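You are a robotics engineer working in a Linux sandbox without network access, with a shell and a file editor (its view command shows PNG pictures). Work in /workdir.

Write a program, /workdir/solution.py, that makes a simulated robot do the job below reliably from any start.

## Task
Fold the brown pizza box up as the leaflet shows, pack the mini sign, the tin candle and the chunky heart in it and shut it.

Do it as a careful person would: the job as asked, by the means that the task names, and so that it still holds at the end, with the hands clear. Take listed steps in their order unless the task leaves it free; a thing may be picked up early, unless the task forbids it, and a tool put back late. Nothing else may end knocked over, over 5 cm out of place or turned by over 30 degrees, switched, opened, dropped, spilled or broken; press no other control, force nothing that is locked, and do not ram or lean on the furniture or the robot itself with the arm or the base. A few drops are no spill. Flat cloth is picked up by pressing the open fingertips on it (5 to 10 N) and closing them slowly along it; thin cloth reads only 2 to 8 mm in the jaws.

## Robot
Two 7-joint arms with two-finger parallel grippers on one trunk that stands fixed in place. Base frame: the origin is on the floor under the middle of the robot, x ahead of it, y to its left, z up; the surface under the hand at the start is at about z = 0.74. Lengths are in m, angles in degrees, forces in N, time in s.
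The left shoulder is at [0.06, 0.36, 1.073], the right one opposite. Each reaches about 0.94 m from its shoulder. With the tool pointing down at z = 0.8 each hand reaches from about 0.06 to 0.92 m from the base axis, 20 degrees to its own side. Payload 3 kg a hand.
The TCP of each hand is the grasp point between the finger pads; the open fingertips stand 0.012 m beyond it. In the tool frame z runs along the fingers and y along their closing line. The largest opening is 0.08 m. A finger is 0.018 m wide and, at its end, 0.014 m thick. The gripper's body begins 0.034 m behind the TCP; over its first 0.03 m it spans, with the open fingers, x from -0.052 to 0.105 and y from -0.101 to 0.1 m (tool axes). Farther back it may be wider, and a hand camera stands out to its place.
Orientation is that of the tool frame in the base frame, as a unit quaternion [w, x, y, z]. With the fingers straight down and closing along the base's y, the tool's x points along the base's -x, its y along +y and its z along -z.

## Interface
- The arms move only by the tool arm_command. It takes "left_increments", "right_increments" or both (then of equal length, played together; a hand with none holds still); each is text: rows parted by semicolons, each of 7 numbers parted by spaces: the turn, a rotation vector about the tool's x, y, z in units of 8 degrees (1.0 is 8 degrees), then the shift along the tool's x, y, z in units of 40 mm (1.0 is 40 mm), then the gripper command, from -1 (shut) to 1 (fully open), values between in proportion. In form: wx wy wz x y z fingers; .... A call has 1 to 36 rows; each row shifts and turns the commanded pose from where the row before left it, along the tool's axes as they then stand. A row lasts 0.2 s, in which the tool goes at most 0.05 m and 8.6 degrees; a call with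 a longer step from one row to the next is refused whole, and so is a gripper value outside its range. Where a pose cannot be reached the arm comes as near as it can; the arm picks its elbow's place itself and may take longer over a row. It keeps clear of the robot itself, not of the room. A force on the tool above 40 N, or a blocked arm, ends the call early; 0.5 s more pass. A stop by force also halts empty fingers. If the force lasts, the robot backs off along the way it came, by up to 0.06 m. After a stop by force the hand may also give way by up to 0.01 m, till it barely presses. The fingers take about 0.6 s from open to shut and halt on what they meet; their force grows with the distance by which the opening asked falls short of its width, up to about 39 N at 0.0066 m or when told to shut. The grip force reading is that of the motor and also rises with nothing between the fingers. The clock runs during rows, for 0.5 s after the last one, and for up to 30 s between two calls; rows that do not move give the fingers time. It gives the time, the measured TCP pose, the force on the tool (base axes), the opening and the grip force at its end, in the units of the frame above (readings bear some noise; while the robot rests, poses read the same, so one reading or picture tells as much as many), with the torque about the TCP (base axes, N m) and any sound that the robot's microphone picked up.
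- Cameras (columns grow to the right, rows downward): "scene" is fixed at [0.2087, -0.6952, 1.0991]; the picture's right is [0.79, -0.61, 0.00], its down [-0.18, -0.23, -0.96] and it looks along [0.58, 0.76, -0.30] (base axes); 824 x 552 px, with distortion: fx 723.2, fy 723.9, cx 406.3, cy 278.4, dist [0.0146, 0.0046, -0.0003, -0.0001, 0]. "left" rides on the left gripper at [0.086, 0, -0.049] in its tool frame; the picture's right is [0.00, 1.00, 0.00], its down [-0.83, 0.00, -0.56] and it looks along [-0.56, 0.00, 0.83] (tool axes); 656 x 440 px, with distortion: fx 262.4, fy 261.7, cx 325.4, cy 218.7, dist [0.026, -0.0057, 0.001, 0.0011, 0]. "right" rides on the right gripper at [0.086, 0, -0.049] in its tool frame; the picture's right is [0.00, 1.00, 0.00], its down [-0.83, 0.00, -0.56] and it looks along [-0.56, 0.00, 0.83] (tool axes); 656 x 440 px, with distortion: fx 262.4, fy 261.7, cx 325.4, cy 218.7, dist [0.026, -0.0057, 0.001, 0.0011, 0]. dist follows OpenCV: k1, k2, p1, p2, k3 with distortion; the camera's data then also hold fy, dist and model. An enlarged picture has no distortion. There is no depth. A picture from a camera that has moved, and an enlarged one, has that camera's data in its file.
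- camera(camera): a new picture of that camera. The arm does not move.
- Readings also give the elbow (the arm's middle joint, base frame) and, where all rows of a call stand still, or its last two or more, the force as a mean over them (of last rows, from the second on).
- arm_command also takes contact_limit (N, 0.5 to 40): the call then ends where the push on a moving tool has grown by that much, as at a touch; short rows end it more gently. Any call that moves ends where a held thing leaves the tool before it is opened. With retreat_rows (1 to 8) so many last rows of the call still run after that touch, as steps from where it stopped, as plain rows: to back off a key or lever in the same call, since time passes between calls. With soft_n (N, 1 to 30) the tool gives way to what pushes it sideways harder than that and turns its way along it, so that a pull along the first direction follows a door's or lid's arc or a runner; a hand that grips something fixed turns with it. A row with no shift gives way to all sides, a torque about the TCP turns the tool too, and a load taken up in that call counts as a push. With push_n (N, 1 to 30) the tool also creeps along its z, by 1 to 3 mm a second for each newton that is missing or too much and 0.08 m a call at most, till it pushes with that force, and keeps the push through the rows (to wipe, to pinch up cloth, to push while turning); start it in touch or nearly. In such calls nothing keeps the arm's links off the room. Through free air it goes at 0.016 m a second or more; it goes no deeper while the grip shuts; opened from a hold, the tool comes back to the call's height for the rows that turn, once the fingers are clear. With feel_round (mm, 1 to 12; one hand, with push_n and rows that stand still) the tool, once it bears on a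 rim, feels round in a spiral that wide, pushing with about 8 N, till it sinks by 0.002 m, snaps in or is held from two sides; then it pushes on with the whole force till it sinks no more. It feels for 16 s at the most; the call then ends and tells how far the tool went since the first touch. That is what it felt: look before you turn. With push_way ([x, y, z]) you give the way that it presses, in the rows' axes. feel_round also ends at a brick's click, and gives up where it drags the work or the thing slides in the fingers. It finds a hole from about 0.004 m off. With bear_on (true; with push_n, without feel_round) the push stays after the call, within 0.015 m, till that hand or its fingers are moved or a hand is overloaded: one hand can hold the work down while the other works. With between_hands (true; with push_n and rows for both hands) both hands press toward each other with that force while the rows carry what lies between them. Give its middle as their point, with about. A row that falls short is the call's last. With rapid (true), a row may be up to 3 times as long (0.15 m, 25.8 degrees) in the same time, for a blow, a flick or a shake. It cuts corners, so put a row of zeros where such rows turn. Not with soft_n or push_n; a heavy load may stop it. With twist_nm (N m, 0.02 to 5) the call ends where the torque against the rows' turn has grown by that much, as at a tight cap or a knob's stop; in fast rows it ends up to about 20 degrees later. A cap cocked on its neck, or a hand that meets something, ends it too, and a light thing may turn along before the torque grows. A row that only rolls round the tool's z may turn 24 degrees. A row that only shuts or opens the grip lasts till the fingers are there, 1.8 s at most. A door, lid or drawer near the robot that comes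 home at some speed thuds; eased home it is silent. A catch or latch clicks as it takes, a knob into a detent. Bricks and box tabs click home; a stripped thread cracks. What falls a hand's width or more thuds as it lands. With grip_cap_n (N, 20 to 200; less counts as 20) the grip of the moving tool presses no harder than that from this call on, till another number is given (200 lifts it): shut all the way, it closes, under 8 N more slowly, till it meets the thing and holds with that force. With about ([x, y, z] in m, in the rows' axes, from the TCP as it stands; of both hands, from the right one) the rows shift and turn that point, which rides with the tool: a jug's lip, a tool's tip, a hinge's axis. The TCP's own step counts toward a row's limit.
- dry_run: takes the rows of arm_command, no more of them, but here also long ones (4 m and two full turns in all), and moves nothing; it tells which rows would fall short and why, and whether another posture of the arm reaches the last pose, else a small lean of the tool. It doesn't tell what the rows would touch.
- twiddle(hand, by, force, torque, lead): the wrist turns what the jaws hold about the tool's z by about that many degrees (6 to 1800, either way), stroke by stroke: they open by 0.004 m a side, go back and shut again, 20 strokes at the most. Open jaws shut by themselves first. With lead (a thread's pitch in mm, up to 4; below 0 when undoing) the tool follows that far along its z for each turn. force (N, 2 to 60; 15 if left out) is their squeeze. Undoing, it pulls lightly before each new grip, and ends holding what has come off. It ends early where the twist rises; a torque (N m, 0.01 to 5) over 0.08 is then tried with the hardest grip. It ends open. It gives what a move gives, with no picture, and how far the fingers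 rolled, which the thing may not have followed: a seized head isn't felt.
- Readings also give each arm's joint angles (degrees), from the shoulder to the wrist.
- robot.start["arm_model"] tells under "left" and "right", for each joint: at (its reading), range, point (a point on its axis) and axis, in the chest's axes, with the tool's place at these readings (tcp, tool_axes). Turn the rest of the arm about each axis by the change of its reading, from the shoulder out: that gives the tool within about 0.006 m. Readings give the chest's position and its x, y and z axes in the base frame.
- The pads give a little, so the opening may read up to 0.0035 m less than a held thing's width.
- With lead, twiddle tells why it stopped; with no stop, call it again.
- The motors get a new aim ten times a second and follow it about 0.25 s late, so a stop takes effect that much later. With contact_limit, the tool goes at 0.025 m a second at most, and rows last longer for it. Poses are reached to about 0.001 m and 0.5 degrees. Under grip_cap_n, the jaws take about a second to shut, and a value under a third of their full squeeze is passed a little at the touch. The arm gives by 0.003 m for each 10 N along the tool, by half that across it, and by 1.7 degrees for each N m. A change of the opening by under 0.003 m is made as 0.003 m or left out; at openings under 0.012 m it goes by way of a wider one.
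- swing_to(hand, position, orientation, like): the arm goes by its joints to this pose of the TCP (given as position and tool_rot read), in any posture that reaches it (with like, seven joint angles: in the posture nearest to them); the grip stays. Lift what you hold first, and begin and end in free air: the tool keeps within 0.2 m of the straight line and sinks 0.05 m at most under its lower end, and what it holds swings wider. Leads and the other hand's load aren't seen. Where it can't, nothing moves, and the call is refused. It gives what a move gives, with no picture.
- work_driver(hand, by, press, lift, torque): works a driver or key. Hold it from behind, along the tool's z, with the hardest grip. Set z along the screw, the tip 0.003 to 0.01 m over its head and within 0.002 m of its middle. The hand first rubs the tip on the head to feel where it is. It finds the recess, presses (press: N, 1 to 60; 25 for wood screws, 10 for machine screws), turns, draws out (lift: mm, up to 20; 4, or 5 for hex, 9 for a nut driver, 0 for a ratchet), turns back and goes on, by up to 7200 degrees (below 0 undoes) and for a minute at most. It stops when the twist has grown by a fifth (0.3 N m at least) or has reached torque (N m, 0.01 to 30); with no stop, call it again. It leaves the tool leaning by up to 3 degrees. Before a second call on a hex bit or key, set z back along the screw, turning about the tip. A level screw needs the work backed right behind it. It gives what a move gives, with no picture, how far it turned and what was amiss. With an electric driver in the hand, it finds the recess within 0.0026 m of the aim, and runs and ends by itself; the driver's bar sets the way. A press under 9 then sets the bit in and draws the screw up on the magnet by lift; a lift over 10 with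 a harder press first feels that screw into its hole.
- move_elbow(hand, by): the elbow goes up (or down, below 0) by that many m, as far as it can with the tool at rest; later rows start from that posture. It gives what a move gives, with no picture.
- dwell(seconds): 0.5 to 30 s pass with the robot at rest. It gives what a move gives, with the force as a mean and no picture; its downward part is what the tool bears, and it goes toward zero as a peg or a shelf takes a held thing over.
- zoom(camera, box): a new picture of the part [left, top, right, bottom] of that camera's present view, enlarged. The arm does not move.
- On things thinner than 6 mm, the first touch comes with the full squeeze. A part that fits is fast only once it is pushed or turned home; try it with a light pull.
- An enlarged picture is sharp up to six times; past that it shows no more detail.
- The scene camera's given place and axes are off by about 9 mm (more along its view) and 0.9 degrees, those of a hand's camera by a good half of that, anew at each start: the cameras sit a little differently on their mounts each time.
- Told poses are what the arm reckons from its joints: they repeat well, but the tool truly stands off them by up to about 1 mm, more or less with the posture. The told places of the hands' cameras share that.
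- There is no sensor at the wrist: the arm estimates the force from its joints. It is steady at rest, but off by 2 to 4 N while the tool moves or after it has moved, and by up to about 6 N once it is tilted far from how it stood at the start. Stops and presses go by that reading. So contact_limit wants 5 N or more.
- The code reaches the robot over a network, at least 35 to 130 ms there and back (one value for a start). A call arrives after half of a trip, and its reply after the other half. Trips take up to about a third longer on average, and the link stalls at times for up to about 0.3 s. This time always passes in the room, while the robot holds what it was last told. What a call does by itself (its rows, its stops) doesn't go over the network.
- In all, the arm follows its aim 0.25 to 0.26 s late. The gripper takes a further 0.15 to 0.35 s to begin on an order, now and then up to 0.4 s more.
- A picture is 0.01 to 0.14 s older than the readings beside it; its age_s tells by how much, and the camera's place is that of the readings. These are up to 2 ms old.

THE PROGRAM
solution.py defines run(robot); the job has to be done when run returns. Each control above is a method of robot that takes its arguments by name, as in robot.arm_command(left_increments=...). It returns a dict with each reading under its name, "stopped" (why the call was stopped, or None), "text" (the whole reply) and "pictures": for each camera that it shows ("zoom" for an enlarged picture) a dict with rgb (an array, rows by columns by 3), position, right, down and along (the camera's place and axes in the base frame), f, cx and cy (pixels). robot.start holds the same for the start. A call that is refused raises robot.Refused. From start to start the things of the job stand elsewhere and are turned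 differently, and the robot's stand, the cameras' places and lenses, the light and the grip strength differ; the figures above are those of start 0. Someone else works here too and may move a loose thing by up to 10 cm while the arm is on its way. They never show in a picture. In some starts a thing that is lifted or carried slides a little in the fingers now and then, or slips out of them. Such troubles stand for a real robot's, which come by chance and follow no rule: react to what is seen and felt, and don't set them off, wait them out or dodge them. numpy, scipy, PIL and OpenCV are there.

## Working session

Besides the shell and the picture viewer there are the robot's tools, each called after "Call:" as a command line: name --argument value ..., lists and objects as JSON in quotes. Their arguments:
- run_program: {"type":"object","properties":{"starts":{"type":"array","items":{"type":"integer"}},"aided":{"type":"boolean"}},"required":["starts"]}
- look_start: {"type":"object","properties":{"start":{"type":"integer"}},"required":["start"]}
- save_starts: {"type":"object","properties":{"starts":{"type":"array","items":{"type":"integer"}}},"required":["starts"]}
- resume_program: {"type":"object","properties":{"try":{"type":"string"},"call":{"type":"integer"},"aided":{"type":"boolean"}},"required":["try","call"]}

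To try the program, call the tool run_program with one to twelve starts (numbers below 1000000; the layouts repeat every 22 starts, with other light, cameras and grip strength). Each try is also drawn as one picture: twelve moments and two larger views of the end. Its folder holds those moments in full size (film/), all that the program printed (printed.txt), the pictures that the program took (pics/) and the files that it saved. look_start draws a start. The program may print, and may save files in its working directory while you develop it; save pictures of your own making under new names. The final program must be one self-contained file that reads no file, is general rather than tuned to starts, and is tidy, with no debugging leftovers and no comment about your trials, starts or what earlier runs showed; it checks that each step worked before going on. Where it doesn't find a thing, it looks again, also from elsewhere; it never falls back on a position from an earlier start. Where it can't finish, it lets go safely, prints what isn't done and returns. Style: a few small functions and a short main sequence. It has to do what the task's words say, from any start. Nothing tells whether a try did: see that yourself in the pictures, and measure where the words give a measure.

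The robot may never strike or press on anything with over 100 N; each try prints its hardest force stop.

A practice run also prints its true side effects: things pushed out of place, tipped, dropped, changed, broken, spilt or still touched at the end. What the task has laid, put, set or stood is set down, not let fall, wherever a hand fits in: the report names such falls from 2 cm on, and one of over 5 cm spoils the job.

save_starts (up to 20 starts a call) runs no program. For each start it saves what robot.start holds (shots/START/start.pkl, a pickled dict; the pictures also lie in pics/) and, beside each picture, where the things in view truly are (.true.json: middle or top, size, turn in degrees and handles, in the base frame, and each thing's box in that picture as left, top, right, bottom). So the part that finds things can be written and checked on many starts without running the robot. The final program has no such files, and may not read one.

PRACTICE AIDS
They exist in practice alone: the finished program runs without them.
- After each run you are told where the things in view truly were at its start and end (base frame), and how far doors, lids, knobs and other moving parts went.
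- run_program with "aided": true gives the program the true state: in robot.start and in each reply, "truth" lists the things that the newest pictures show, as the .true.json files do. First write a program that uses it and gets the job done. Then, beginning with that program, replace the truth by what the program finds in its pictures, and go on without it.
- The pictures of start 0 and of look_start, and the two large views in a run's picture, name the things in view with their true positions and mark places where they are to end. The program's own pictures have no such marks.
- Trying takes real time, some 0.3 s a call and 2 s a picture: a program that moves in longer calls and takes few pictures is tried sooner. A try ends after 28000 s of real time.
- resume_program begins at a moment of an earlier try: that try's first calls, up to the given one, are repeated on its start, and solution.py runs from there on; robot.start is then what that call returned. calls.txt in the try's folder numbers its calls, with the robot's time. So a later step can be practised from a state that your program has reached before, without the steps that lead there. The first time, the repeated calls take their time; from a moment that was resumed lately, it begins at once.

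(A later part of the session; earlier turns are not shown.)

Call:
run_program --starts '[5001,5002,5003,5004,5005,5006,5007,5008,5009,5010,5011,5012]'

```text
start 5001: the program ran to its end; ended at 893 s after 387 calls; force stops 0; side effects: none; picture: runs/180_start5001/film.png
truly, at the start (base frame, m): brown pizza box middle [0.677, 0.002, 0.741], turned -175.0 degrees; mini sign middle [0.704, -0.484, 0.751], turned -45.0 degrees; brown pizza box inside top [0.677, 0.0, 0.743], turned -175.0 degrees; tin candle middle [0.903, -0.381, 0.756], turned -3.0 degrees; chunky heart middle [0.797, 0.251, 0.75], turned -23.0 degrees; brown pizza box right lid wing middle [0.597, -0.235, 0.741], turned to 0.0 degrees (shut 90.0, open 0.0); brown pizza box inner wall middle [0.662, 0.171, 0.741], turned to 0.0 degrees (shut 90.0, open 0.0); brown pizza box wall top middle [0.665, 0.145, 0.741], turned to -0.0 degrees (shut 90.0, open 0.0); brown pizza box right front ear middle [0.557, 0.109, 0.741], turned to -0.0 degrees (shut 90.0, open 0.0); brown pizza box lid flap middle [0.707, -0.329, 0.741], turned to 0.0 degrees (shut 90.0, open 0.0); brown pizza box front wall middle [0.667, 0.117, 0.741], turned to -0.0 degrees (shut 90.0, open 0.0); brown pizza box lid middle [0.697, -0.223, 0.741], turned to 0.0 degrees (shut 90.0, open 0.0); brown pizza box right back ear middle [0.577, -0.123, 0.741], turned to 0.0 degrees (shut 90.0, open 0.0); brown pizza box left front ear middle [0.777, 0.129, 0.741], turned to -0.0 degrees (shut 90.0, open 0.0); brown pizza box back wall middle [0.688, -0.113, 0.741], turned to -0.0 degrees (shut 90.0, open 0.0); brown pizza box right side middle [0.567, -0.008, 0.741], turned to 0.0 degrees (shut 90.0, open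 0.0)
truly, at the end (base frame, m): brown pizza box middle [0.634, 0.042, 0.741], turned 122.0 degrees; brown pizza box lid middle [0.63, 0.04, 0.786], turned to 91.7 degrees (shut 90.0, open 0.0); brown pizza box wall top middle [0.709, 0.089, 0.79], turned to 83.5 degrees (shut 90.0, open 0.0); brown pizza box right lid wing middle [0.588, 0.112, 0.767], turned to 87.7 degrees (shut 90.0, open 0.0); brown pizza box right side middle [0.588, 0.116, 0.766], turned to 89.4 degrees (shut 90.0, open 0.0); brown pizza box left lid wing middle [0.675, -0.029, 0.767], turned to 87.7 degrees (shut 90.0, open 0.0); brown pizza box left side middle [0.679, -0.032, 0.766], turned to 89.4 degrees (shut 90.0, open 0.0); brown pizza box inner wall middle [0.706, 0.087, 0.767], turned to 95.6 degrees (shut 90.0, open 0.0); brown pizza box lid flap middle [0.701, 0.084, 0.763], turned to 94.6 degrees (shut 90.0, open 0.0); brown pizza box front wall middle [0.712, 0.091, 0.766], turned to 89.4 degrees (shut 90.0, open 0.0); brown pizza box right back ear middle [0.527, 0.047, 0.766], turned to 90.0 degrees (shut 90.0, open 0.0); brown pizza box back wall middle [0.556, -0.006, 0.766], turned to 90.5 degrees (shut 90.0, open 0.0); box leaflet middle [1.041, 0.049, 0.873], turned -98.0 degrees
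truly, parts that move: brown pizza box right lid wing turns from 90 (shut) to 0 (open) degrees: 0 at the start, 0 to 93.3 on the way, 87.7 at the end; brown pizza box inner wall turns from 90 (shut) to 0 (open) degrees: 0 at the start, 0 to 120.7 on the way, 95.6 at the end; brown pizza box wall top turns from 90 (shut) to 0 (open) degrees: -0 at the start, -0 to 89 on the way, 83.5 at the end; brown pizza box right front ear turns from 90 (shut) to 0 (open) degrees: -0 at the start, -71.3 to 100 on the way, 89.6 at the end; brown pizza box lid flap turns from 90 (shut) to 0 (open) degrees: 0 at the start, 0 to 172 on the way, 94.6 at the end; brown pizza box front wall turns from 90 (shut) to 0 (open) degrees: -0 at the start, -0 to 91.9 on the way, 89.4 at the end; brown pizza box lid turns from 90 (shut) to 0 (open) degrees: 0 at the start, -1.1 to 91.7 on the way, 91.7 at the end; brown pizza box right back ear turns from 90 (shut) to 0 (open) degrees: 0 at the start, -71.2 to 90 on the way, 90 at the end

start 5002: the program ran to its end; ended at 960 s after 430 calls; force stops 0; side effects: none; picture: runs/180_start5002/film.png
truly, at the start (base frame, m): brown pizza box middle [0.713, 0.007, 0.741], turned -174.0 degrees; mini sign middle [0.608, -0.37, 0.751], turned 36.0 degrees; brown pizza box inside top [0.713, 0.005, 0.743], turned -174.0 degrees; tin candle middle [0.925, -0.337, 0.756], turned -84.0 degrees; chunky heart middle [0.644, 0.253, 0.75], turned 78.0 degrees; brown pizza box right front ear middle [0.591, 0.112, 0.741], turned to -0.0 degrees (shut 90.0, open 0.0); brown pizza box wall top middle [0.698, 0.149, 0.741], turned to -0.0 degrees (shut 90.0, open 0.0); brown pizza box front wall middle [0.701, 0.122, 0.741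], turned to -0.0 degrees (shut 90.0, open 0.0); brown pizza box inner wall middle [0.695, 0.176, 0.741], turned to 0.0 degrees (shut 90.0, open 0.0); brown pizza box right side middle [0.603, -0.005, 0.741], turned to 0.0 degrees (shut 90.0, open 0.0); brown pizza box right lid wing middle [0.638, -0.232, 0.741], turned to 0.0 degrees (shut 90.0, open 0.0); brown pizza box lid flap middle [0.749, -0.323, 0.741], turned to 0.0 degrees (shut 90.0, open 0.0); brown pizza box left front ear middle [0.81, 0.136, 0.741], turned to -0.0 degrees (shut 90.0, open 0.0); brown pizza box lid middle [0.737, -0.218, 0.741], turned to 0.0 degrees (shut 90.0, open 0.0); brown pizza box right back ear middle [0.616, -0.119, 0.741], turned to 0.0 degrees (shut 90.0, open 0.0); brown pizza box left side middle [0.823, 0.019, 0.741], turned to 0.0 degrees (shut 90.0, open 0.0)
truly, at the end (base frame, m): brown pizza box middle [0.533, -0.027, 0.741], turned 120.0 degrees; brown pizza box inside top [0.532, -0.028, 0.743], turned 120.0 degrees; brown pizza box lid middle [0.529, -0.029, 0.786], turned to 91.7 degrees (shut 90.0, open 0.0); brown pizza box wall top middle [0.61, 0.018, 0.79], turned to 83.8 degrees (shut 90.0, open 0.0); brown pizza box right lid wing middle [0.49, 0.044, 0.767], turned to 87.7 degrees (shut 90.0, open 0.0); brown pizza box right side middle [0.49, 0.048, 0.766], turned to 89.4 degrees (shut 90.0, open 0.0); brown pizza box left lid wing middle [0.573, -0.099, 0.767], turned to 87.7 degrees (shut 90.0, open 0.0); brown pizza box left side middle [0.577, -0.102, 0.766], turned to 89.4 degrees (shut 90.0, open 0.0); brown pizza box inner wall middle [0.607, 0.016, 0.767], turned to 95.3 degrees (shut 90.0, open 0.0); brown pizza box lid flap middle [0.602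, 0.013, 0.763], turned to 94.3 degrees (shut 90.0, open 0.0); brown pizza box front wall middle [0.613, 0.019, 0.766], turned to 89.4 degrees (shut 90.0, open 0.0); brown pizza box back wall middle [0.454, -0.073, 0.766], turned to 90.5 degrees (shut 90.0, open 0.0); box leaflet middle [0.963, -0.001, 0.873], turned -85.0 degrees
truly, parts that move: brown pizza box right front ear turns from 90 (shut) to 0 (open) degrees: -0 at the start, -75.3 to 99.2 on the way, 89.6 at the end; brown pizza box wall top turns from 90 (shut) to 0 (open) degrees: -0 at the start, -0.1 to 88 on the way, 83.8 at the end; brown pizza box front wall turns from 90 (shut) to 0 (open) degrees: -0 at the start, -0 to 91.2 on the way, 89.4 at the end; brown pizza box inner wall turns from 90 (shut) to 0 (open) degrees: 0 at the start, -0.1 to 117.4 on the way, 95.3 at the end; brown pizza box right side turns from 90 (shut) to 0 (open) degrees: 0 at the start, 0 to 160.1 on the way, 89.4 at the end; brown pizza box right lid wing turns from 90 (shut) to 0 (open) degrees: 0 at the start, 0 to 94.3 on the way, 87.7 at the end; brown pizza box lid flap turns from 90 (shut) to 0 (open) degrees: 0 at the start, 0 to 172 on the way, 94.3 at the end; brown pizza box left front ear turns from 90 (shut) to 0 (open) degrees: -0 at the start, -76.8 to 97.1 on the way, 89.6 at the end
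The mini sign slipped from the fingers; looking for it again.

start 5003: the program ran to its end; ended at 1045 s after 461 calls; force stops 3, the hardest at 40 N; side effects: none; picture: runs/180_start5003/film.png
truly, at the start (base frame, m): brown pizza box middle [0.656, 0.148, 0.741], turned -168.0 degrees; mini sign middle [0.626, -0.231, 0.751], turned 38.0 degrees; brown pizza box inside top [0.657, 0.146, 0.743], turned -168.0 degrees; tin candle middle [0.899, -0.216, 0.756], turned -74.0 degrees; chunky heart middle [0.753, 0.411, 0.75], turned 79.0 degrees; brown pizza box right lid wing middle [0.606, -0.097, 0.741], turned to 0.0 degrees (shut 90.0, open 0.0); brown pizza box lid flap middle [0.726, -0.177, 0.741], turned to 0.0 degrees (shut 90.0, open 0.0); brown pizza box lid middle [0.704, -0.073, 0.741], turned to -0.0 degrees (shut 90.0, open 0.0); brown pizza box right front ear middle [0.524, 0.24, 0.741], turned to 0.0 degrees (shut 90.0, open 0.0); brown pizza box right back ear middle [0.573, 0.012, 0.741], turned to 0.0 degrees (shut 90.0, open 0.0); brown pizza box wall top middle [0.626, 0.288, 0.742], turned to -0.0 degrees (shut 90.0, open 0.0); brown pizza box inner wall middle [0.621, 0.314, 0.742], turned to 0.0 degrees (shut 90.0, open 0.0); brown pizza box front wall middle [0.632, 0.261, 0.741], turned to 0.0 degrees (shut 90.0, open 0.0); brown pizza box right side middle [0.548, 0.125, 0.741], turned to 0.0 degrees (shut 90.0, open 0.0); brown pizza box back wall middle [0.681, 0.035, 0.742], turned to 0.0 degrees (shut 90.0, open 0.0); brown pizza box left lid wing middle [0.803, -0.055, 0.741], turned to 0.0 degrees (shut 90.0, open 0.0)
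truly, at the end (base frame, m): brown pizza box middle [0.533, -0.028, 0.741], turned 120.0 degrees; brown pizza box inside top [0.531, -0.029, 0.743], turned 120.0 degrees; brown pizza box lid middle [0.529, -0.03, 0.786], turned to 91.7 degrees (shut 90.0, open 0.0); brown pizza box wall top middle [0.61, 0.016, 0.79], turned to 82.8 degrees (shut 90.0, open 0.0); brown pizza box right lid wing middle [0.49, 0.043, 0.767], turned to 87.7 degrees (shut 90.0, open 0.0); brown pizza box right side middle [0.49, 0.047, 0.766], turned to 89.4 degrees (shut 90.0, open 0.0); brown pizza box left lid wing middle [0.572, -0.101, 0.767], turned to 87.7 degrees (shut 90.0, open 0.0); brown pizza box left side middle [0.576, -0.103, 0.766], turned to 89.4 degrees (shut 90.0, open 0.0); brown pizza box inner wall middle [0.606, 0.014, 0.767], turned to 96.3 degrees (shut 90.0, open 0.0); brown pizza box lid flap middle [0.603, 0.012, 0.763], turned to 91.5 degrees (shut 90.0, open 0.0); brown pizza box front wall middle [0.612, 0.018, 0.766], turned to 89.4 degrees (shut 90.0, open 0.0); brown pizza box back wall middle [0.454, -0.074, 0.766], turned to 90.5 degrees (shut 90.0, open 0.0); tea towel middle [0.608, -0.457, 0.757], its own corners [[0.734, -0.455, 0.742], [0.639, -0.447, 0.741], [0.485, -0.525, 0.741], [0.557, -0.415, 0.755]], 19% lying open
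truly, parts that move: brown pizza box right lid wing turns from 90 (shut) to 0 (open) degrees: 0 at the start, 0 to 96.1 on the way, 87.7 at the end; brown pizza box lid flap turns from 90 (shut) to 0 (open) degrees: 0 at the start, 0 to 167.4 on the way, 91.5 at the end; brown pizza box lid turns from 90 (shut) to 0 (open) degrees: -0 at the start, -1.3 to 91.7 on the way, 91.7 at the end; brown pizza box right front ear turns from 90 (shut) to 0 (open) degrees: 0 at the start, -74 to 99.2 on the way, 89.6 at the end; brown pizza box right back ear turns from 90 (shut) to 0 (open) degrees: 0 at the start, -73.9 to 90 on the way, 90 at the end; brown pizza box wall top turns from 90 (shut) to 0 (open) degrees: -0 at the start, -0 to 88.7 on the way, 82.8 at the end; brown pizza box inner wall turns from 90 (shut) to 0 (open) degrees: 0 at the start, 0 to 119.9 on the way, 96.3 at the end; brown pizza box front wall turns from 90 (shut) to 0 (open) degrees: 0 at the start, 0 to 91.8 on the way, 89.4 at the end

start 5004: the program ran to its end; ended at 975 s after 429 calls; force stops 0; side effects: none; picture: runs/180_start5004/film.png
truly, at the start (base frame, m): brown pizza box middle [0.617, 0.045, 0.741], turned -158.0 degrees; mini sign middle [0.566, -0.315, 0.751], turned 147.0 degrees; brown pizza box inside top [0.617, 0.044, 0.743], turned -158.0 degrees; tin candle middle [0.848, -0.297, 0.756], turned -69.0 degrees; chunky heart middle [0.566, 0.319, 0.75], turned -93.0 degrees; brown pizza box right lid wing middle [0.609, -0.205, 0.741], turned to 0.0 degrees (shut 90.0, open 0.0); brown pizza box right back ear middle [0.557, -0.103, 0.741], turned to 0.0 degrees (shut 90.0, open 0.0); brown pizza box lid middle [0.701, -0.165, 0.741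], turned to 0.0 degrees (shut 90.0, open 0.0); brown pizza box lid flap middle [0.74, -0.263, 0.741], turned to 0.0 degrees (shut 90.0, open 0.0); brown pizza box back wall middle [0.66, -0.062, 0.741], turned to -0.0 degrees (shut 90.0, open 0.0); brown pizza box left front ear middle [0.675, 0.195, 0.741], turned to -0.0 degrees (shut 90.0, open 0.0); brown pizza box inner wall middle [0.553, 0.203, 0.741], turned to 0.0 degrees (shut 90.0, open 0.0); brown pizza box wall top middle [0.563, 0.178, 0.741], turned to -0.0 degrees (shut 90.0, open 0.0); brown pizza box right side middle [0.514, 0.004, 0.741], turned to 0.0 degrees (shut 90.0, open 0.0); brown pizza box front wall middle [0.573, 0.153, 0.741], turned to -0.0 degrees (shut 90.0, open 0.0); brown pizza box left lid wing middle [0.796, -0.13, 0.741], turned to 0.0 degrees (shut 90.0, open 0.0)
truly, at the end (base frame, m): brown pizza box middle [0.532, -0.029, 0.741], turned 119.0 degrees; brown pizza box lid middle [0.528, -0.032, 0.786], turned to 91.7 degrees (shut 90.0, open 0.0); brown pizza box wall top middle [0.609, 0.014, 0.79], turned to 83.6 degrees (shut 90.0, open 0.0); brown pizza box right lid wing middle [0.489, 0.042, 0.767], turned to 87.7 degrees (shut 90.0, open 0.0); brown pizza box right side middle [0.489, 0.046, 0.766], turned to 89.4 degrees (shut 90.0, open 0.0); brown pizza box right front ear middle [0.581, 0.064, 0.766], turned to 89.6 degrees (shut 90.0, open 0.0); brown pizza box left lid wing middle [0.571, -0.103, 0.767], turned to 87.7 degrees (shut 90.0, open 0.0); brown pizza box left side middle [0.574, -0.105, 0.766], turned to 89.4 degrees (shut 90.0, open 0.0); brown pizza box inner wall middle [0.606, 0.012, 0.767], turned to 95.4 degrees (shut 90.0, open 0.0);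 brown pizza box lid flap middle [0.601, 0.009, 0.763], turned to 95.1 degrees (shut 90.0, open 0.0); brown pizza box front wall middle [0.612, 0.016, 0.766], turned to 89.4 degrees (shut 90.0, open 0.0); brown pizza box right back ear middle [0.426, -0.021, 0.766], turned to 90.0 degrees (shut 90.0, open 0.0); brown pizza box back wall middle [0.452, -0.074, 0.766], turned to 90.5 degrees (shut 90.0, open 0.0); tea towel middle [0.608, -0.557, 0.757], its own corners [[0.734, -0.555, 0.742], [0.639, -0.547, 0.741], [0.485, -0.625, 0.741], [0.557, -0.515, 0.755]], 19% lying open
truly, parts that move: brown pizza box right lid wing turns from 90 (shut) to 0 (open) degrees: 0 at the start, 0 to 93 on the way, 87.7 at the end; brown pizza box right back ear turns from 90 (shut) to 0 (open) degrees: 0 at the start, -75.4 to 90 on the way, 90 at the end; brown pizza box lid turns from 90 (shut) to 0 (open) degrees: 0 at the start, -1.1 to 91.7 on the way, 91.7 at the end; brown pizza box lid flap turns from 90 (shut) to 0 (open) degrees: 0 at the start, 0 to 172 on the way, 95.1 at the end; brown pizza box back wall turns from 90 (shut) to 0 (open) degrees: -0 at the start, -1.1 to 90.5 on the way, 90.5 at the end; brown pizza box left front ear turns from 90 (shut) to 0 (open) degrees: -0 at the start, -76.2 to 103.1 on the way, 89.6 at the end; brown pizza box inner wall turns from 90 (shut) to 0 (open) degrees: 0 at the start, 0 to 120.2 on the way, 95.4 at the end; brown pizza box wall top turns from 90 (shut) to 0 (open) degrees: -0 at the start, -0 to 88.6 on the way, 83.6 at the end

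start 5005: the program ran to its end; ended at 938 s after 421 calls; force stops 0; side effects: none; picture: runs/180_start5005/film.png
truly, at the start (base frame, m): brown pizza box middle [0.666, 0.022, 0.741], turned -157.0 degrees; mini sign middle [0.59, -0.268, 0.751], turned -66.0 degrees; brown pizza box inside top [0.666, 0.021, 0.743], turned -157.0 degrees; tin candle middle [0.913, -0.368, 0.756], turned -59.0 degrees; chunky heart middle [0.661, 0.318, 0.75], turned 42.0 degrees; brown pizza box wall top middle [0.609, 0.154, 0.741], turned to -0.0 degrees (shut 90.0, open 0.0); brown pizza box front wall middle [0.62, 0.129, 0.741], turned to -0.0 degrees (shut 90.0, open 0.0); brown pizza box inner wall middle [0.599, 0.179, 0.741], turned to 0.0 degrees (shut 90.0, open 0.0); brown pizza box right front ear middle [0.518, 0.087, 0.741], turned to -0.0 degrees (shut 90.0, open 0.0); brown pizza box left front ear middle [0.721, 0.174, 0.741], turned to -0.0 degrees (shut 90.0, open 0.0); brown pizza box right side middle [0.564, -0.021, 0.741], turned to 0.0 degrees (shut 90.0, open 0.0); brown pizza box left side middle [0.767, 0.066, 0.741], turned to 0.0 degrees (shut 90.0, open 0.0); brown pizza box right lid wing middle [0.663, -0.228, 0.741], turned to 0.0 degrees (shut 90.0, open 0.0); brown pizza box back wall middle [0.711, -0.084, 0.741], turned to -0.0 degrees (shut 90.0, open 0.0); brown pizza box right back ear middle [0.609, -0.127, 0.741], turned to 0.0 degrees (shut 90.0, open 0.0); brown pizza box left back ear middle [0.813, -0.04, 0.741], turned to 0.0 degrees (shut 90.0, open 0.0)
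truly, at the end (base frame, m): brown pizza box middle [0.586, 0.011, 0.741], turned 121.0 degrees; brown pizza box lid middle [0.582, 0.008, 0.786], turned to 91.7 degrees (shut 90.0, open 0.0); brown pizza box right lid wing middle [0.541, 0.081, 0.767], turned to 87.7 degrees (shut 90.0, open 0.0); brown pizza box wall top middle [0.662, 0.056, 0.79], turned to 86.7 degrees (shut 90.0, open 0.0); brown pizza box right side middle [0.541, 0.085, 0.766], turned to 89.4 degrees (shut 90.0, open 0.0); brown pizza box left lid wing middle [0.626, -0.061, 0.767], turned to 87.7 degrees (shut 90.0, open 0.0); brown pizza box left side middle [0.63, -0.064, 0.766], turned to 89.4 degrees (shut 90.0, open 0.0); brown pizza box inner wall middle [0.658, 0.054, 0.766], turned to 92.4 degrees (shut 90.0, open 0.0); brown pizza box lid flap middle [0.654, 0.051, 0.763], turned to 94.7 degrees (shut 90.0, open 0.0); brown pizza box front wall middle [0.664, 0.058, 0.766], turned to 89.4 degrees (shut 90.0, open 0.0); brown pizza box back wall middle [0.507, -0.036, 0.766], turned to 90.5 degrees (shut 90.0, open 0.0); box leaflet middle [1.005, 0.026, 0.873], turned -87.0 degrees
truly, parts that move: brown pizza box wall top turns from 90 (shut) to 0 (open) degrees: -0 at the start, -0 to 89.3 on the way, 86.7 at the end; brown pizza box front wall turns from 90 (shut) to 0 (open) degrees: -0 at the start, -0 to 91.4 on the way, 89.4 at the end; brown pizza box inner wall turns from 90 (shut) to 0 (open) degrees: 0 at the start, 0 to 108.9 on the way, 92.4 at the end; brown pizza box right front ear turns from 90 (shut) to 0 (open) degrees: -0 at the start, -74.4 to 101.3 on the way, 89.6 at the end; brown pizza box left front ear turns from 90 (shut) to 0 (open) degrees: -0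 at the start, -74.9 to 98.2 on the way, 89.6 at the end; brown pizza box right side turns from 90 (shut) to 0 (open) degrees: 0 at the start, 0 to 159.8 on the way, 89.4 at the end; brown pizza box left side turns from 90 (shut) to 0 (open) degrees: 0 at the start, 0 to 159.9 on the way, 89.4 at the end; brown pizza box right lid wing turns from 90 (shut) to 0 (open) degrees: 0 at the start, 0 to 95.5 on the way, 87.7 at the end

start 5006: the program ran to its end; ended at 1006 s after 445 calls; force stops 0; side effects: none; picture: runs/180_start5006/film.png
truly, at the start (base frame, m): brown pizza box middle [0.659, -0.011, 0.741], turned -162.0 degrees; mini sign middle [0.594, -0.384, 0.751], turned 166.0 degrees; brown pizza box inside top [0.659, -0.013, 0.743], turned -162.0 degrees; tin candle middle [0.584, -0.283, 0.756], turned 114.0 degrees; chunky heart middle [0.773, 0.315, 0.75], turned 115.0 degrees; brown pizza box inner wall middle [0.607, 0.151, 0.741], turned to 0.0 degrees (shut 90.0, open 0.0); brown pizza box wall top middle [0.615, 0.125, 0.741], turned to -0.0 degrees (shut 90.0, open 0.0); brown pizza box front wall middle [0.623, 0.099, 0.741], turned to -0.0 degrees (shut 90.0, open 0.0); brown pizza box right front ear middle [0.518, 0.067, 0.741], turned to -0.0 degrees (shut 90.0, open 0.0); brown pizza box right lid wing middle [0.632, -0.261, 0.741], turned to 0.0 degrees (shut 90.0, open 0.0); brown pizza box right back ear middle [0.588, -0.155, 0.741], turned to 0.0 degrees (shut 90.0, open 0.0); brown pizza box left front ear middle [0.728, 0.134, 0.741], turned to -0.0 degrees (shut 90.0, open 0.0); brown pizza box right side middle [0.553, -0.045, 0.741], turned to 0.0 degrees (shut 90.0, open 0.0); brown pizza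 box left side middle [0.764, 0.022, 0.741], turned to 0.0 degrees (shut 90.0, open 0.0); brown pizza box lid middle [0.727, -0.227, 0.741], turned to 0.0 degrees (shut 90.0, open 0.0); brown pizza box back wall middle [0.694, -0.122, 0.741], turned to -0.0 degrees (shut 90.0, open 0.0)
truly, at the end (base frame, m): brown pizza box middle [0.584, 0.007, 0.741], turned 121.0 degrees; brown pizza box inside top [0.582, 0.006, 0.743], turned 121.0 degrees; brown pizza box lid middle [0.58, 0.005, 0.786], turned to 91.7 degrees (shut 90.0, open 0.0); brown pizza box wall top middle [0.66, 0.053, 0.79], turned to 82.0 degrees (shut 90.0, open 0.0); brown pizza box right lid wing middle [0.539, 0.077, 0.767], turned to 87.7 degrees (shut 90.0, open 0.0); brown pizza box right side middle [0.539, 0.081, 0.766], turned to 89.4 degrees (shut 90.0, open 0.0); brown pizza box left lid wing middle [0.625, -0.065, 0.767], turned to 87.7 degrees (shut 90.0, open 0.0); brown pizza box left side middle [0.629, -0.067, 0.766], turned to 89.4 degrees (shut 90.0, open 0.0); brown pizza box inner wall middle [0.656, 0.051, 0.767], turned to 97.1 degrees (shut 90.0, open 0.0); brown pizza box lid flap middle [0.652, 0.048, 0.763], turned to 94.4 degrees (shut 90.0, open 0.0); brown pizza box front wall middle [0.663, 0.054, 0.766], turned to 89.5 degrees (shut 90.0, open 0.0); brown pizza box right back ear middle [0.478, 0.012, 0.766], turned to 90.0 degrees (shut 90.0, open 0.0); brown pizza box back wall middle [0.506, -0.04, 0.766], turned to 90.5 degrees (shut 90.0, open 0.0); box leaflet middle [0.988, -0.123, 0.873], turned -89.0 degrees
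truly, parts that move: brown pizza box inner wall turns from 90 (shut) to 0 (open) degrees: 0 at the start, 0 to 120.4 on the way, 97.1 at the end; brown pizza box wall top turns from 90 (shut) to 0 (open) degrees: -0 at the start, -0 to 87.7 on the way, 82 at the end; brown pizza box front wall turns from 90 (shut) to 0 (open) degrees: -0 at the start, -0 to 91.6 on the way, 89.5 at the end; brown pizza box right front ear turns from 90 (shut) to 0 (open) degrees: -0 at the start, -74.9 to 98.9 on the way, 89.6 at the end; brown pizza box right lid wing turns from 90 (shut) to 0 (open) degrees: 0 at the start, 0 to 97.5 on the way, 87.7 at the end; brown pizza box right back ear turns from 90 (shut) to 0 (open) degrees: 0 at the start, -74.9 to 90 on the way, 90 at the end; brown pizza box left front ear turns from 90 (shut) to 0 (open) degrees: -0 at the start, -76 to 99.9 on the way, 89.6 at the end; brown pizza box right side turns from 90 (shut) to 0 (open) degrees: 0 at the start, -0.2 to 159.9 on the way, 89.4 at the end

start 5007: the program ran to its end; ended at 1035 s after 443 calls; force stops 0; side effects: none; picture: runs/180_start5007/film.png
truly, at the start (base frame, m): brown pizza box middle [0.676, 0.015, 0.741], turned 149.0 degrees; mini sign middle [0.7, -0.331, 0.751], turned -66.0 degrees; brown pizza box inside top [0.675, 0.014, 0.743], turned 149.0 degrees; tin candle middle [0.948, -0.296, 0.756], turned -77.0 degrees; chunky heart middle [0.757, 0.307, 0.75], turned -155.0 degrees; brown pizza box lid flap middle [0.504, -0.269, 0.741], turned to 0.0 degrees (shut 90.0, open 0.0); brown pizza box lid middle [0.559, -0.178, 0.741], turned to 0.0 degrees (shut 90.0, open 0.0); brown pizza box left lid wing middle [0.643, -0.233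, 0.741], turned to 0.0 degrees (shut 90.0, open 0.0); brown pizza box right lid wing middle [0.471, -0.129, 0.741], turned to 0.0 degrees (shut 90.0, open 0.0); brown pizza box back wall middle [0.616, -0.084, 0.741], turned to -0.0 degrees (shut 90.0, open 0.0); brown pizza box right front ear middle [0.643, 0.173, 0.741], turned to -0.0 degrees (shut 90.0, open 0.0); brown pizza box left back ear middle [0.711, -0.141, 0.741], turned to 0.0 degrees (shut 90.0, open 0.0); brown pizza box right side middle [0.582, 0.073, 0.741], turned to 0.0 degrees (shut 90.0, open 0.0); brown pizza box right back ear middle [0.522, -0.026, 0.741], turned to 0.0 degrees (shut 90.0, open 0.0); brown pizza box front wall middle [0.736, 0.114, 0.741], turned to -0.0 degrees (shut 90.0, open 0.0); brown pizza box wall top middle [0.751, 0.137, 0.741], turned to -0.0 degrees (shut 90.0, open 0.0)
truly, at the end (base frame, m): brown pizza box middle [0.584, 0.009, 0.741], turned 120.0 degrees; brown pizza box inside top [0.582, 0.008, 0.743], turned 120.0 degrees; brown pizza box lid middle [0.58, 0.006, 0.786], turned to 91.7 degrees (shut 90.0, open 0.0); brown pizza box wall top middle [0.661, 0.053, 0.79], turned to 83.8 degrees (shut 90.0, open 0.0); brown pizza box right lid wing middle [0.541, 0.079, 0.767], turned to 87.7 degrees (shut 90.0, open 0.0); brown pizza box right side middle [0.541, 0.084, 0.766], turned to 89.4 degrees (shut 90.0, open 0.0); brown pizza box left lid wing middle [0.623, -0.064, 0.767], turned to 87.7 degrees (shut 90.0, open 0.0); brown pizza box inner wall middle [0.657, 0.051, 0.767], turned to 95.3 degrees (shut 90.0, open 0.0); brown pizza box left side middle [0.627, -0.067, 0.766], turned to 89.4 degrees (shut 90.0, open 0.0); brown pizza box lid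 flap middle [0.653, 0.048, 0.763], turned to 94.5 degrees (shut 90.0, open 0.0); brown pizza box front wall middle [0.664, 0.054, 0.766], turned to 89.4 degrees (shut 90.0, open 0.0); brown pizza box left back ear middle [0.537, -0.087, 0.766], turned to 90.0 degrees (shut 90.0, open 0.0); brown pizza box back wall middle [0.504, -0.037, 0.766], turned to 90.5 degrees (shut 90.0, open 0.0)
truly, parts that move: brown pizza box lid flap turns from 90 (shut) to 0 (open) degrees: 0 at the start, 0 to 172 on the way, 94.5 at the end; brown pizza box lid turns from 90 (shut) to 0 (open) degrees: 0 at the start, -1.2 to 91.7 on the way, 91.7 at the end; brown pizza box left lid wing turns from 90 (shut) to 0 (open) degrees: 0 at the start, 0 to 102.4 on the way, 87.7 at the end; brown pizza box right lid wing turns from 90 (shut) to 0 (open) degrees: 0 at the start, -0.6 to 100.5 on the way, 87.7 at the end; brown pizza box back wall turns from 90 (shut) to 0 (open) degrees: -0 at the start, -1.1 to 90.5 on the way, 90.5 at the end; brown pizza box right front ear turns from 90 (shut) to 0 (open) degrees: -0 at the start, -75 to 101 on the way, 89.6 at the end; brown pizza box left back ear turns from 90 (shut) to 0 (open) degrees: 0 at the start, -74.8 to 90 on the way, 90 at the end; brown pizza box right side turns from 90 (shut) to 0 (open) degrees: 0 at the start, 0 to 159.9 on the way, 89.4 at the end

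start 5008: the program ran to its end; ended at 873 s after 391 calls; force stops 0; side effects: none; picture: runs/180_start5008/film.png
truly, at the start (base frame, m): brown pizza box middle [0.695, 0.056, 0.741], turned 176.0 degrees; mini sign middle [0.638, -0.411, 0.751], turned 47.0 degrees; brown pizza box inside top [0.695, 0.055, 0.743], turned 176.0 degrees; tin candle middle [0.736, -0.363, 0.756], turned -15.0 degrees; chunky heart middle [0.904, 0.314, 0.75], turned 3.0 degrees; brown pizza box front wall middle [0.703, 0.172, 0.741], turned to -0.0 degrees (shut 90.0, open 0.0); brown pizza box wall top middle [0.705, 0.199, 0.741], turned to -0.0 degrees (shut 90.0, open 0.0); brown pizza box right front ear middle [0.593, 0.181, 0.741], turned to -0.0 degrees (shut 90.0, open 0.0); brown pizza box inner wall middle [0.707, 0.226, 0.741], turned to 0.0 degrees (shut 90.0, open 0.0); brown pizza box lid flap middle [0.671, -0.275, 0.741], turned to 0.0 degrees (shut 90.0, open 0.0); brown pizza box right side middle [0.585, 0.064, 0.741], turned to 0.0 degrees (shut 90.0, open 0.0); brown pizza box left front ear middle [0.814, 0.166, 0.741], turned to -0.0 degrees (shut 90.0, open 0.0); brown pizza box right lid wing middle [0.578, -0.165, 0.741], turned to 0.0 degrees (shut 90.0, open 0.0); brown pizza box left side middle [0.805, 0.048, 0.741], turned to 0.0 degrees (shut 90.0, open 0.0); brown pizza box lid middle [0.679, -0.169, 0.741], turned to 0.0 degrees (shut 90.0, open 0.0); brown pizza box back wall middle [0.687, -0.059, 0.741], turned to -0.0 degrees (shut 90.0, open 0.0)
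truly, at the end (base frame, m): brown pizza box middle [0.637, 0.048, 0.741], turned 120.0 degrees; brown pizza box lid middle [0.633, 0.046, 0.786], turned to 91.7 degrees (shut 90.0, open 0.0); brown pizza box wall top middle [0.713, 0.092, 0.79], turned to 84.1 degrees (shut 90.0, open 0.0); brown pizza box right lid wing middle [0.593, 0.118, 0.767], turned to 87.7 degrees (shut 90.0, open 0.0); brown pizza box right side middle [0.593, 0.123, 0.766], turned to 89.4 degrees (shut 90.0, open 0.0); brown pizza box left lid wing middle [0.676, -0.025, 0.767], turned to 87.8 degrees (shut 90.0, open 0.0); brown pizza box left side middle [0.68, -0.027, 0.766], turned to 89.4 degrees (shut 90.0, open 0.0); brown pizza box inner wall middle [0.71, 0.09, 0.767], turned to 95.0 degrees (shut 90.0, open 0.0); brown pizza box lid flap middle [0.705, 0.088, 0.763], turned to 94.2 degrees (shut 90.0, open 0.0); brown pizza box front wall middle [0.716, 0.094, 0.766], turned to 89.4 degrees (shut 90.0, open 0.0); brown pizza box back wall middle [0.558, 0.002, 0.766], turned to 90.5 degrees (shut 90.0, open 0.0); box leaflet middle [1.052, 0.041, 0.873], turned -96.0 degrees
truly, parts that move: brown pizza box front wall turns from 90 (shut) to 0 (open) degrees: -0 at the start, -0 to 91.4 on the way, 89.4 at the end; brown pizza box wall top turns from 90 (shut) to 0 (open) degrees: -0 at the start, -0 to 89.2 on the way, 84.1 at the end; brown pizza box right front ear turns from 90 (shut) to 0 (open) degrees: -0 at the start, -74.4 to 99.4 on the way, 89.6 at the end; brown pizza box inner wall turns from 90 (shut) to 0 (open) degrees: 0 at the start, 0 to 117.3 on the way, 95 at the end; brown pizza box lid flap turns from 90 (shut) to 0 (open) degrees: 0 at the start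, 0 to 172 on the way, 94.2 at the end; brown pizza box right side turns from 90 (shut) to 0 (open) degrees: 0 at the start, -0.1 to 159.8 on the way, 89.4 at the end; brown pizza box left front ear turns from 90 (shut) to 0 (open) degrees: -0 at the start, -75.4 to 98.2 on the way, 89.6 at the end; brown pizza box right lid wing turns from 90 (shut) to 0 (open) degrees: 0 at the start, 0 to 92.6 on the way, 87.7 at the end
The chunky heart slipped from the fingers; looking for it again.

start 5009: the program ran to its end; ended at 920 s after 407 calls; force stops 1, the hardest at 40 N; side effects: none; picture: runs/180_start5009/film.png
truly, at the start (base frame, m): brown pizza box middle [0.679, 0.094, 0.741], turned 175.0 degrees; mini sign middle [0.866, -0.297, 0.751], turned 38.0 degrees; brown pizza box inside top [0.679, 0.093, 0.743], turned 175.0 degrees; tin candle middle [0.505, -0.264, 0.756], turned 85.0 degrees; chunky heart middle [0.629, 0.358, 0.75], turned 23.0 degrees; brown pizza box lid flap middle [0.648, -0.237, 0.741], turned to 0.0 degrees (shut 90.0, open 0.0); brown pizza box right front ear middle [0.58, 0.221, 0.741], turned to -0.0 degrees (shut 90.0, open 0.0); brown pizza box right side middle [0.569, 0.105, 0.741], turned to 0.0 degrees (shut 90.0, open 0.0); brown pizza box lid middle [0.658, -0.131, 0.741], turned to 0.0 degrees (shut 90.0, open 0.0); brown pizza box right lid wing middle [0.557, -0.125, 0.741], turned to 0.0 degrees (shut 90.0, open 0.0); brown pizza box left lid wing middle [0.758, -0.144, 0.741], turned to 0.0 degrees (shut 90.0, open 0.0); brown pizza box front wall middle [0.69, 0.21, 0.741], turned to -0.0 degrees (shut 90.0, open 0.0); brown pizza box wall top middle [0.693, 0.237, 0.741], turned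 to -0.0 degrees (shut 90.0, open 0.0); brown pizza box inner wall middle [0.695, 0.264, 0.741], turned to 0.0 degrees (shut 90.0, open 0.0); brown pizza box right back ear middle [0.558, -0.01, 0.741], turned to 0.0 degrees (shut 90.0, open 0.0); brown pizza box back wall middle [0.668, -0.021, 0.741], turned to -0.0 degrees (shut 90.0, open 0.0)
truly, at the end (base frame, m): brown pizza box middle [0.534, -0.026, 0.741], turned 119.0 degrees; brown pizza box inside top [0.532, -0.027, 0.743], turned 119.0 degrees; brown pizza box lid middle [0.53, -0.028, 0.786], turned to 91.7 degrees (shut 90.0, open 0.0); brown pizza box right lid wing middle [0.491, 0.045, 0.767], turned to 87.7 degrees (shut 90.0, open 0.0); brown pizza box wall top middle [0.611, 0.017, 0.79], turned to 88.9 degrees (shut 90.0, open 0.0); brown pizza box right side middle [0.491, 0.05, 0.766], turned to 89.4 degrees (shut 90.0, open 0.0); brown pizza box left lid wing middle [0.572, -0.099, 0.767], turned to 87.8 degrees (shut 90.0, open 0.0); brown pizza box left side middle [0.576, -0.102, 0.766], turned to 89.4 degrees (shut 90.0, open 0.0); brown pizza box inner wall middle [0.607, 0.015, 0.766], turned to 90.3 degrees (shut 90.0, open 0.0); brown pizza box lid flap middle [0.603, 0.013, 0.763], turned to 93.4 degrees (shut 90.0, open 0.0); brown pizza box front wall middle [0.614, 0.019, 0.766], turned to 89.4 degrees (shut 90.0, open 0.0); brown pizza box right back ear middle [0.427, -0.017, 0.766], turned to 90.0 degrees (shut 90.0, open 0.0); brown pizza box back wall middle [0.454, -0.071, 0.766], turned to 90.5 degrees (shut 90.0, open 0.0); box leaflet middle [0.924, -0.012, 0.873], turned -97.0 degrees; tea towel middle [0.608, -0.557, 0.757], its own corners [[0.734, -0.555, 0.742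], [0.639, -0.547, 0.741], [0.485, -0.625, 0.741], [0.557, -0.516, 0.755]], 19% lying open
truly, parts that move: brown pizza box lid flap turns from 90 (shut) to 0 (open) degrees: 0 at the start, 0 to 172 on the way, 93.4 at the end; brown pizza box right front ear turns from 90 (shut) to 0 (open) degrees: -0 at the start, -75.8 to 105.9 on the way, 89.6 at the end; brown pizza box right side turns from 90 (shut) to 0 (open) degrees: 0 at the start, -0.1 to 160.2 on the way, 89.4 at the end; brown pizza box lid turns from 90 (shut) to 0 (open) degrees: 0 at the start, -1.3 to 91.7 on the way, 91.7 at the end; brown pizza box right lid wing turns from 90 (shut) to 0 (open) degrees: 0 at the start, 0 to 93.9 on the way, 87.7 at the end; brown pizza box left lid wing turns from 90 (shut) to 0 (open) degrees: 0 at the start, 0 to 102.3 on the way, 87.8 at the end; brown pizza box front wall turns from 90 (shut) to 0 (open) degrees: -0 at the start, -0.1 to 93.6 on the way, 89.4 at the end; brown pizza box wall top turns from 90 (shut) to 0 (open) degrees: -0 at the start, -0 to 91.5 on the way, 88.9 at the end

start 5010: the program ran to its end; ended at 907 s after 385 calls; force stops 0; side effects: none; picture: runs/180_start5010/film.png
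truly, at the start (base frame, m): brown pizza box middle [0.625, 0.067, 0.741], turned -176.0 degrees; mini sign middle [0.512, -0.321, 0.751], turned 81.0 degrees; brown pizza box inside top [0.625, 0.065, 0.743], turned -176.0 degrees; tin candle middle [0.848, -0.257, 0.756], turned 54.0 degrees; chunky heart middle [0.729, 0.365, 0.75], turned 143.0 degrees; brown pizza box lid flap middle [0.647, -0.264, 0.741], turned to 0.0 degrees (shut 90.0, open 0.0); brown pizza box lid middle [0.64, -0.159, 0.741], turned to 0.0 degrees (shut 90.0, open 0.0); brown pizza box inner wall middle [0.614, 0.237, 0.741], turned to 0.0 degrees (shut 90.0, open 0.0); brown pizza box right front ear middle [0.507, 0.177, 0.741], turned to -0.0 degrees (shut 90.0, open 0.0); brown pizza box wall top middle [0.616, 0.21, 0.741], turned to -0.0 degrees (shut 90.0, open 0.0); brown pizza box front wall middle [0.617, 0.183, 0.741], turned to -0.0 degrees (shut 90.0, open 0.0); brown pizza box right lid wing middle [0.54, -0.169, 0.741], turned to 0.0 degrees (shut 90.0, open 0.0); brown pizza box left lid wing middle [0.741, -0.155, 0.741], turned to 0.0 degrees (shut 90.0, open 0.0); brown pizza box back wall middle [0.633, -0.049, 0.741], turned to -0.0 degrees (shut 90.0, open 0.0); brown pizza box right side middle [0.515, 0.06, 0.741], turned to 0.0 degrees (shut 90.0, open 0.0); brown pizza box left front ear middle [0.727, 0.191, 0.741], turned to -0.0 degrees (shut 90.0, open 0.0)
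truly, at the end (base frame, m): brown pizza box inside top [0.529, -0.03, 0.743], turned 120.0 degrees; brown pizza box lid middle [0.527, -0.031, 0.786], turned to 91.7 degrees (shut 90.0, open 0.0); brown pizza box wall top middle [0.608, 0.015, 0.79], turned to 83.6 degrees (shut 90.0, open 0.0); brown pizza box right lid wing middle [0.488, 0.042, 0.767], turned to 87.7 degrees (shut 90.0, open 0.0); brown pizza box right side middle [0.488, 0.047, 0.766], turned to 89.4 degrees (shut 90.0, open 0.0); brown pizza box left lid wing middle [0.57, -0.102, 0.767], turned to 87.7 degrees (shut 90.0, open 0.0); brown pizza box left side middle [0.574, -0.104, 0.766], turned to 89.4 degrees (shut 90.0, open 0.0); brown pizza box inner wall middle [0.604, 0.013, 0.767], turned to 95.5 degrees (shut 90.0, open 0.0); brown pizza box lid flap middle [0.6, 0.01, 0.763], turned to 94.7 degrees (shut 90.0, open 0.0); brown pizza box front wall middle [0.611, 0.017, 0.766], turned to 89.4 degrees (shut 90.0, open 0.0); brown pizza box back wall middle [0.451, -0.074, 0.766], turned to 90.5 degrees (shut 90.0, open 0.0); tea towel middle [0.608, -0.557, 0.757], its own corners [[0.734, -0.555, 0.742], [0.639, -0.547, 0.741], [0.485, -0.625, 0.741], [0.557, -0.516, 0.755]], 19% lying open
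truly, parts that move: brown pizza box lid flap turns from 90 (shut) to 0 (open) degrees: 0 at the start, -0.1 to 172 on the way, 94.7 at the end; brown pizza box lid turns from 90 (shut) to 0 (open) degrees: 0 at the start, -1.3 to 91.7 on the way, 91.7 at the end; brown pizza box inner wall turns from 90 (shut) to 0 (open) degrees: 0 at the start, 0 to 120.8 on the way, 95.5 at the end; brown pizza box right front ear turns from 90 (shut) to 0 (open) degrees: -0 at the start, -75.3 to 99.9 on the way, 89.6 at the end; brown pizza box wall top turns from 90 (shut) to 0 (open) degrees: -0 at the start, -0 to 89.1 on the way, 83.6 at the end; brown pizza box front wall turns from 90 (shut) to 0 (open) degrees: -0 at the start, -0.1 to 92 on the way, 89.4 at the end; brown pizza box right lid wing turns from 90 (shut) to 0 (open) degrees: 0 at the start, 0 to 92.6 on the way, 87.7 at the end; brown pizza box left lid wing turns from 90 (shut) to 0 (open) degrees: 0 at the start, 0 to 100.8 on the way, 87.7 at the end

start 5011: the program ran to its end; ended at 944 s after 411 calls; force stops 0; side effects: none; picture: runs/180_start5011/film.png
truly, at the start (base frame, m): brown pizza box middle [0.687, -0.059, 0.741], turned -162.0 degrees; mini sign middle [0.563, -0.312, 0.751], turned -73.0 degrees; brown pizza box inside top [0.688, -0.061, 0.743], turned -162.0 degrees; tin candle middle [0.874, -0.439, 0.756], turned 0.0 degrees; chunky heart middle [0.64, 0.24, 0.75], turned 174.0 degrees; brown pizza box inner wall middle [0.634, 0.103, 0.741], turned to 0.0 degrees (shut 90.0, open 0.0); brown pizza box right front ear middle [0.545, 0.018, 0.741], turned to -0.0 degrees (shut 90.0, open 0.0); brown pizza box wall top middle [0.642, 0.077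, 0.741], turned to -0.0 degrees (shut 90.0, open 0.0); brown pizza box front wall middle [0.651, 0.051, 0.741], turned to -0.0 degrees (shut 90.0, open 0.0); brown pizza box right side middle [0.582, -0.094, 0.741], turned to 0.0 degrees (shut 90.0, open 0.0); brown pizza box left front ear middle [0.755, 0.087, 0.741], turned to -0.0 degrees (shut 90.0, open 0.0); brown pizza box right back ear middle [0.618, -0.203, 0.741], turned to 0.0 degrees (shut 90.0, open 0.0); brown pizza box right lid wing middle [0.663, -0.308, 0.741], turned to 0.0 degrees (shut 90.0, open 0.0); brown pizza box left side middle [0.792, -0.024, 0.741], turned to 0.0 degrees (shut 90.0, open 0.0); brown pizza box back wall middle [0.723, -0.169, 0.741], turned to -0.0 degrees (shut 90.0, open 0.0); brown pizza box lid middle [0.758, -0.274, 0.741], turned to 0.0 degrees (shut 90.0, open 0.0)
truly, at the end (base frame, m): brown pizza box middle [0.587, 0.01, 0.741], turned 121.0 degrees; brown pizza box inside top [0.585, 0.009, 0.743], turned 121.0 degrees; brown pizza box lid middle [0.583, 0.008, 0.786], turned to 91.7 degrees (shut 90.0, open 0.0); brown pizza box wall top middle [0.662, 0.056, 0.79], turned to 83.0 degrees (shut 90.0, open 0.0); brown pizza box right lid wing middle [0.542, 0.079, 0.767], turned to 87.7 degrees (shut 90.0, open 0.0); brown pizza box right side middle [0.541, 0.084, 0.766], turned to 89.4 degrees (shut 90.0, open 0.0); brown pizza box left lid wing middle [0.628, -0.062, 0.767], turned to 87.7 degrees (shut 90.0, open 0.0); brown pizza box left side middle [0.632, -0.064, 0.766], turned to 89.4 degrees (shut 90.0, open 0.0); brown pizza box inner wall middle [0.659, 0.054, 0.767], turned to 96.1 degrees (shut 90.0, open 0.0); brown pizza box lid flap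 middle [0.654, 0.051, 0.763], turned to 94.6 degrees (shut 90.0, open 0.0); brown pizza box front wall middle [0.665, 0.058, 0.766], turned to 89.4 degrees (shut 90.0, open 0.0); brown pizza box back wall middle [0.509, -0.038, 0.766], turned to 90.5 degrees (shut 90.0, open 0.0); box leaflet middle [0.974, -0.017, 0.873], turned -92.0 degrees
truly, parts that move: brown pizza box inner wall turns from 90 (shut) to 0 (open) degrees: 0 at the start, 0 to 118 on the way, 96.1 at the end; brown pizza box right front ear turns from 90 (shut) to 0 (open) degrees: -0 at the start, -74.2 to 99.8 on the way, 89.6 at the end; brown pizza box wall top turns from 90 (shut) to 0 (open) degrees: -0 at the start, -0 to 88.5 on the way, 83 at the end; brown pizza box front wall turns from 90 (shut) to 0 (open) degrees: -0 at the start, -0 to 91.3 on the way, 89.4 at the end; brown pizza box right side turns from 90 (shut) to 0 (open) degrees: 0 at the start, -0.1 to 159.7 on the way, 89.4 at the end; brown pizza box left front ear turns from 90 (shut) to 0 (open) degrees: -0 at the start, -77 to 97.4 on the way, 89.6 at the end; brown pizza box right back ear turns from 90 (shut) to 0 (open) degrees: 0 at the start, -74.2 to 90 on the way, 90 at the end; brown pizza box right lid wing turns from 90 (shut) to 0 (open) degrees: 0 at the start, 0 to 99.2 on the way, 87.7 at the end

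start 5012: the program ran to its end; ended at 1027 s after 460 calls; force stops 1, the hardest at 40 N; side effects: none; picture: runs/180_start5012/film.png
truly, at the start (base frame, m): brown pizza box middle [0.663, 0.114, 0.741], turned -172.0 degrees; mini sign middle [0.574, -0.286, 0.751], turned -113.0 degrees; brown pizza box inside top [0.663, 0.113, 0.743], turned -172.0 degrees; tin candle middle [0.907, -0.268, 0.756], turned -127.0 degrees; chunky heart middle [0.6, 0.362, 0.75], turned 81.0 degrees; brown pizza box right front ear middle [0.538, 0.216, 0.741], turned to -0.0 degrees (shut 90.0, open 0.0); brown pizza box right lid wing middle [0.594, -0.126, 0.741], turned to 0.0 degrees (shut 90.0, open 0.0); brown pizza box right side middle [0.553, 0.1, 0.741], turned to 0.0 degrees (shut 90.0, open 0.0); brown pizza box lid flap middle [0.708, -0.215, 0.741], turned to 0.0 degrees (shut 90.0, open 0.0); brown pizza box front wall middle [0.648, 0.229, 0.741], turned to -0.0 degrees (shut 90.0, open 0.0); brown pizza box wall top middle [0.644, 0.256, 0.741], turned to -0.0 degrees (shut 90.0, open 0.0); brown pizza box inner wall middle [0.64, 0.283, 0.741], turned to 0.0 degrees (shut 90.0, open 0.0); brown pizza box lid middle [0.694, -0.11, 0.741], turned to 0.0 degrees (shut 90.0, open 0.0); brown pizza box right back ear middle [0.569, -0.015, 0.741], turned to 0.0 degrees (shut 90.0, open 0.0); brown pizza box back wall middle [0.679, 0.0, 0.741], turned to -0.0 degrees (shut 90.0, open 0.0); brown pizza box left lid wing middle [0.794, -0.099, 0.741], turned to 0.0 degrees (shut 90.0, open 0.0)
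truly, at the end (base frame, m): brown pizza box middle [0.534, -0.027, 0.741], turned 119.0 degrees; brown pizza box inside top [0.533, -0.028, 0.743], turned 119.0 degrees; brown pizza box lid middle [0.53, -0.029, 0.786], turned to 91.7 degrees (shut 90.0, open 0.0); brown pizza box wall top middle [0.611, 0.016, 0.79], turned to 82.3 degrees (shut 90.0, open 0.0); brown pizza box right lid wing middle [0.492, 0.044, 0.767], turned to 87.7 degrees (shut 90.0, open 0.0); brown pizza box right side middle [0.492, 0.049, 0.766], turned to 89.4 degrees (shut 90.0, open 0.0); brown pizza box left lid wing middle [0.573, -0.1, 0.767], turned to 87.8 degrees (shut 90.0, open 0.0); brown pizza box left side middle [0.577, -0.103, 0.766], turned to 89.4 degrees (shut 90.0, open 0.0); brown pizza box inner wall middle [0.608, 0.014, 0.767], turned to 96.7 degrees (shut 90.0, open 0.0); brown pizza box lid flap middle [0.603, 0.012, 0.763], turned to 94.8 degrees (shut 90.0, open 0.0); brown pizza box front wall middle [0.614, 0.018, 0.766], turned to 89.5 degrees (shut 90.0, open 0.0); brown pizza box right back ear middle [0.428, -0.018, 0.766], turned to 90.0 degrees (shut 90.0, open 0.0); brown pizza box left back ear middle [0.486, -0.122, 0.766], turned to 90.0 degrees (shut 90.0, open 0.0); brown pizza box back wall middle [0.454, -0.072, 0.766], turned to 90.5 degrees (shut 90.0, open 0.0); tea towel middle [0.608, -0.557, 0.757], its own corners [[0.734, -0.555, 0.742], [0.639, -0.547, 0.741], [0.485, -0.625, 0.741], [0.557, -0.516, 0.755]], 19% lying open; box leaflet middle [0.934, 0.096, 0.873], turned -90.0 degrees
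truly, parts that move: brown pizza box right front ear turns from 90 (shut) to 0 (open) degrees: -0 at the start, -76.9 to 98.7 on the way, 89.6 at the end; brown pizza box right lid wing turns from 90 (shut) to 0 (open) degrees: 0 at the start, 0 to 96.4 on the way, 87.7 at the end; brown pizza box right side turns from 90 (shut) to 0 (open) degrees: 0 at the start, 0 to 160.5 on the way, 89.4 at the end; brown pizza box lid flap turns from 90 (shut) to 0 (open) degrees: 0 at the start, 0 to 172 on the way, 94.8 at the end; brown pizza box front wall turns from 90 (shut) to 0 (open) degrees: -0 at the start, -0 to 91.7 on the way, 89.5 at the end; brown pizza box wall top turns from 90 (shut) to 0 (open) degrees: -0 at the start, -0 to 88.6 on the way, 82.3 at the end; brown pizza box inner wall turns from 90 (shut) to 0 (open) degrees: 0 at the start, 0 to 120.9 on the way, 96.7 at the end; brown pizza box lid turns from 90 (shut) to 0 (open) degrees: 0 at the start, -1.1 to 91.7 on the way, 91.7 at the end
The mini sign slipped from the fingers; looking for it again.
```

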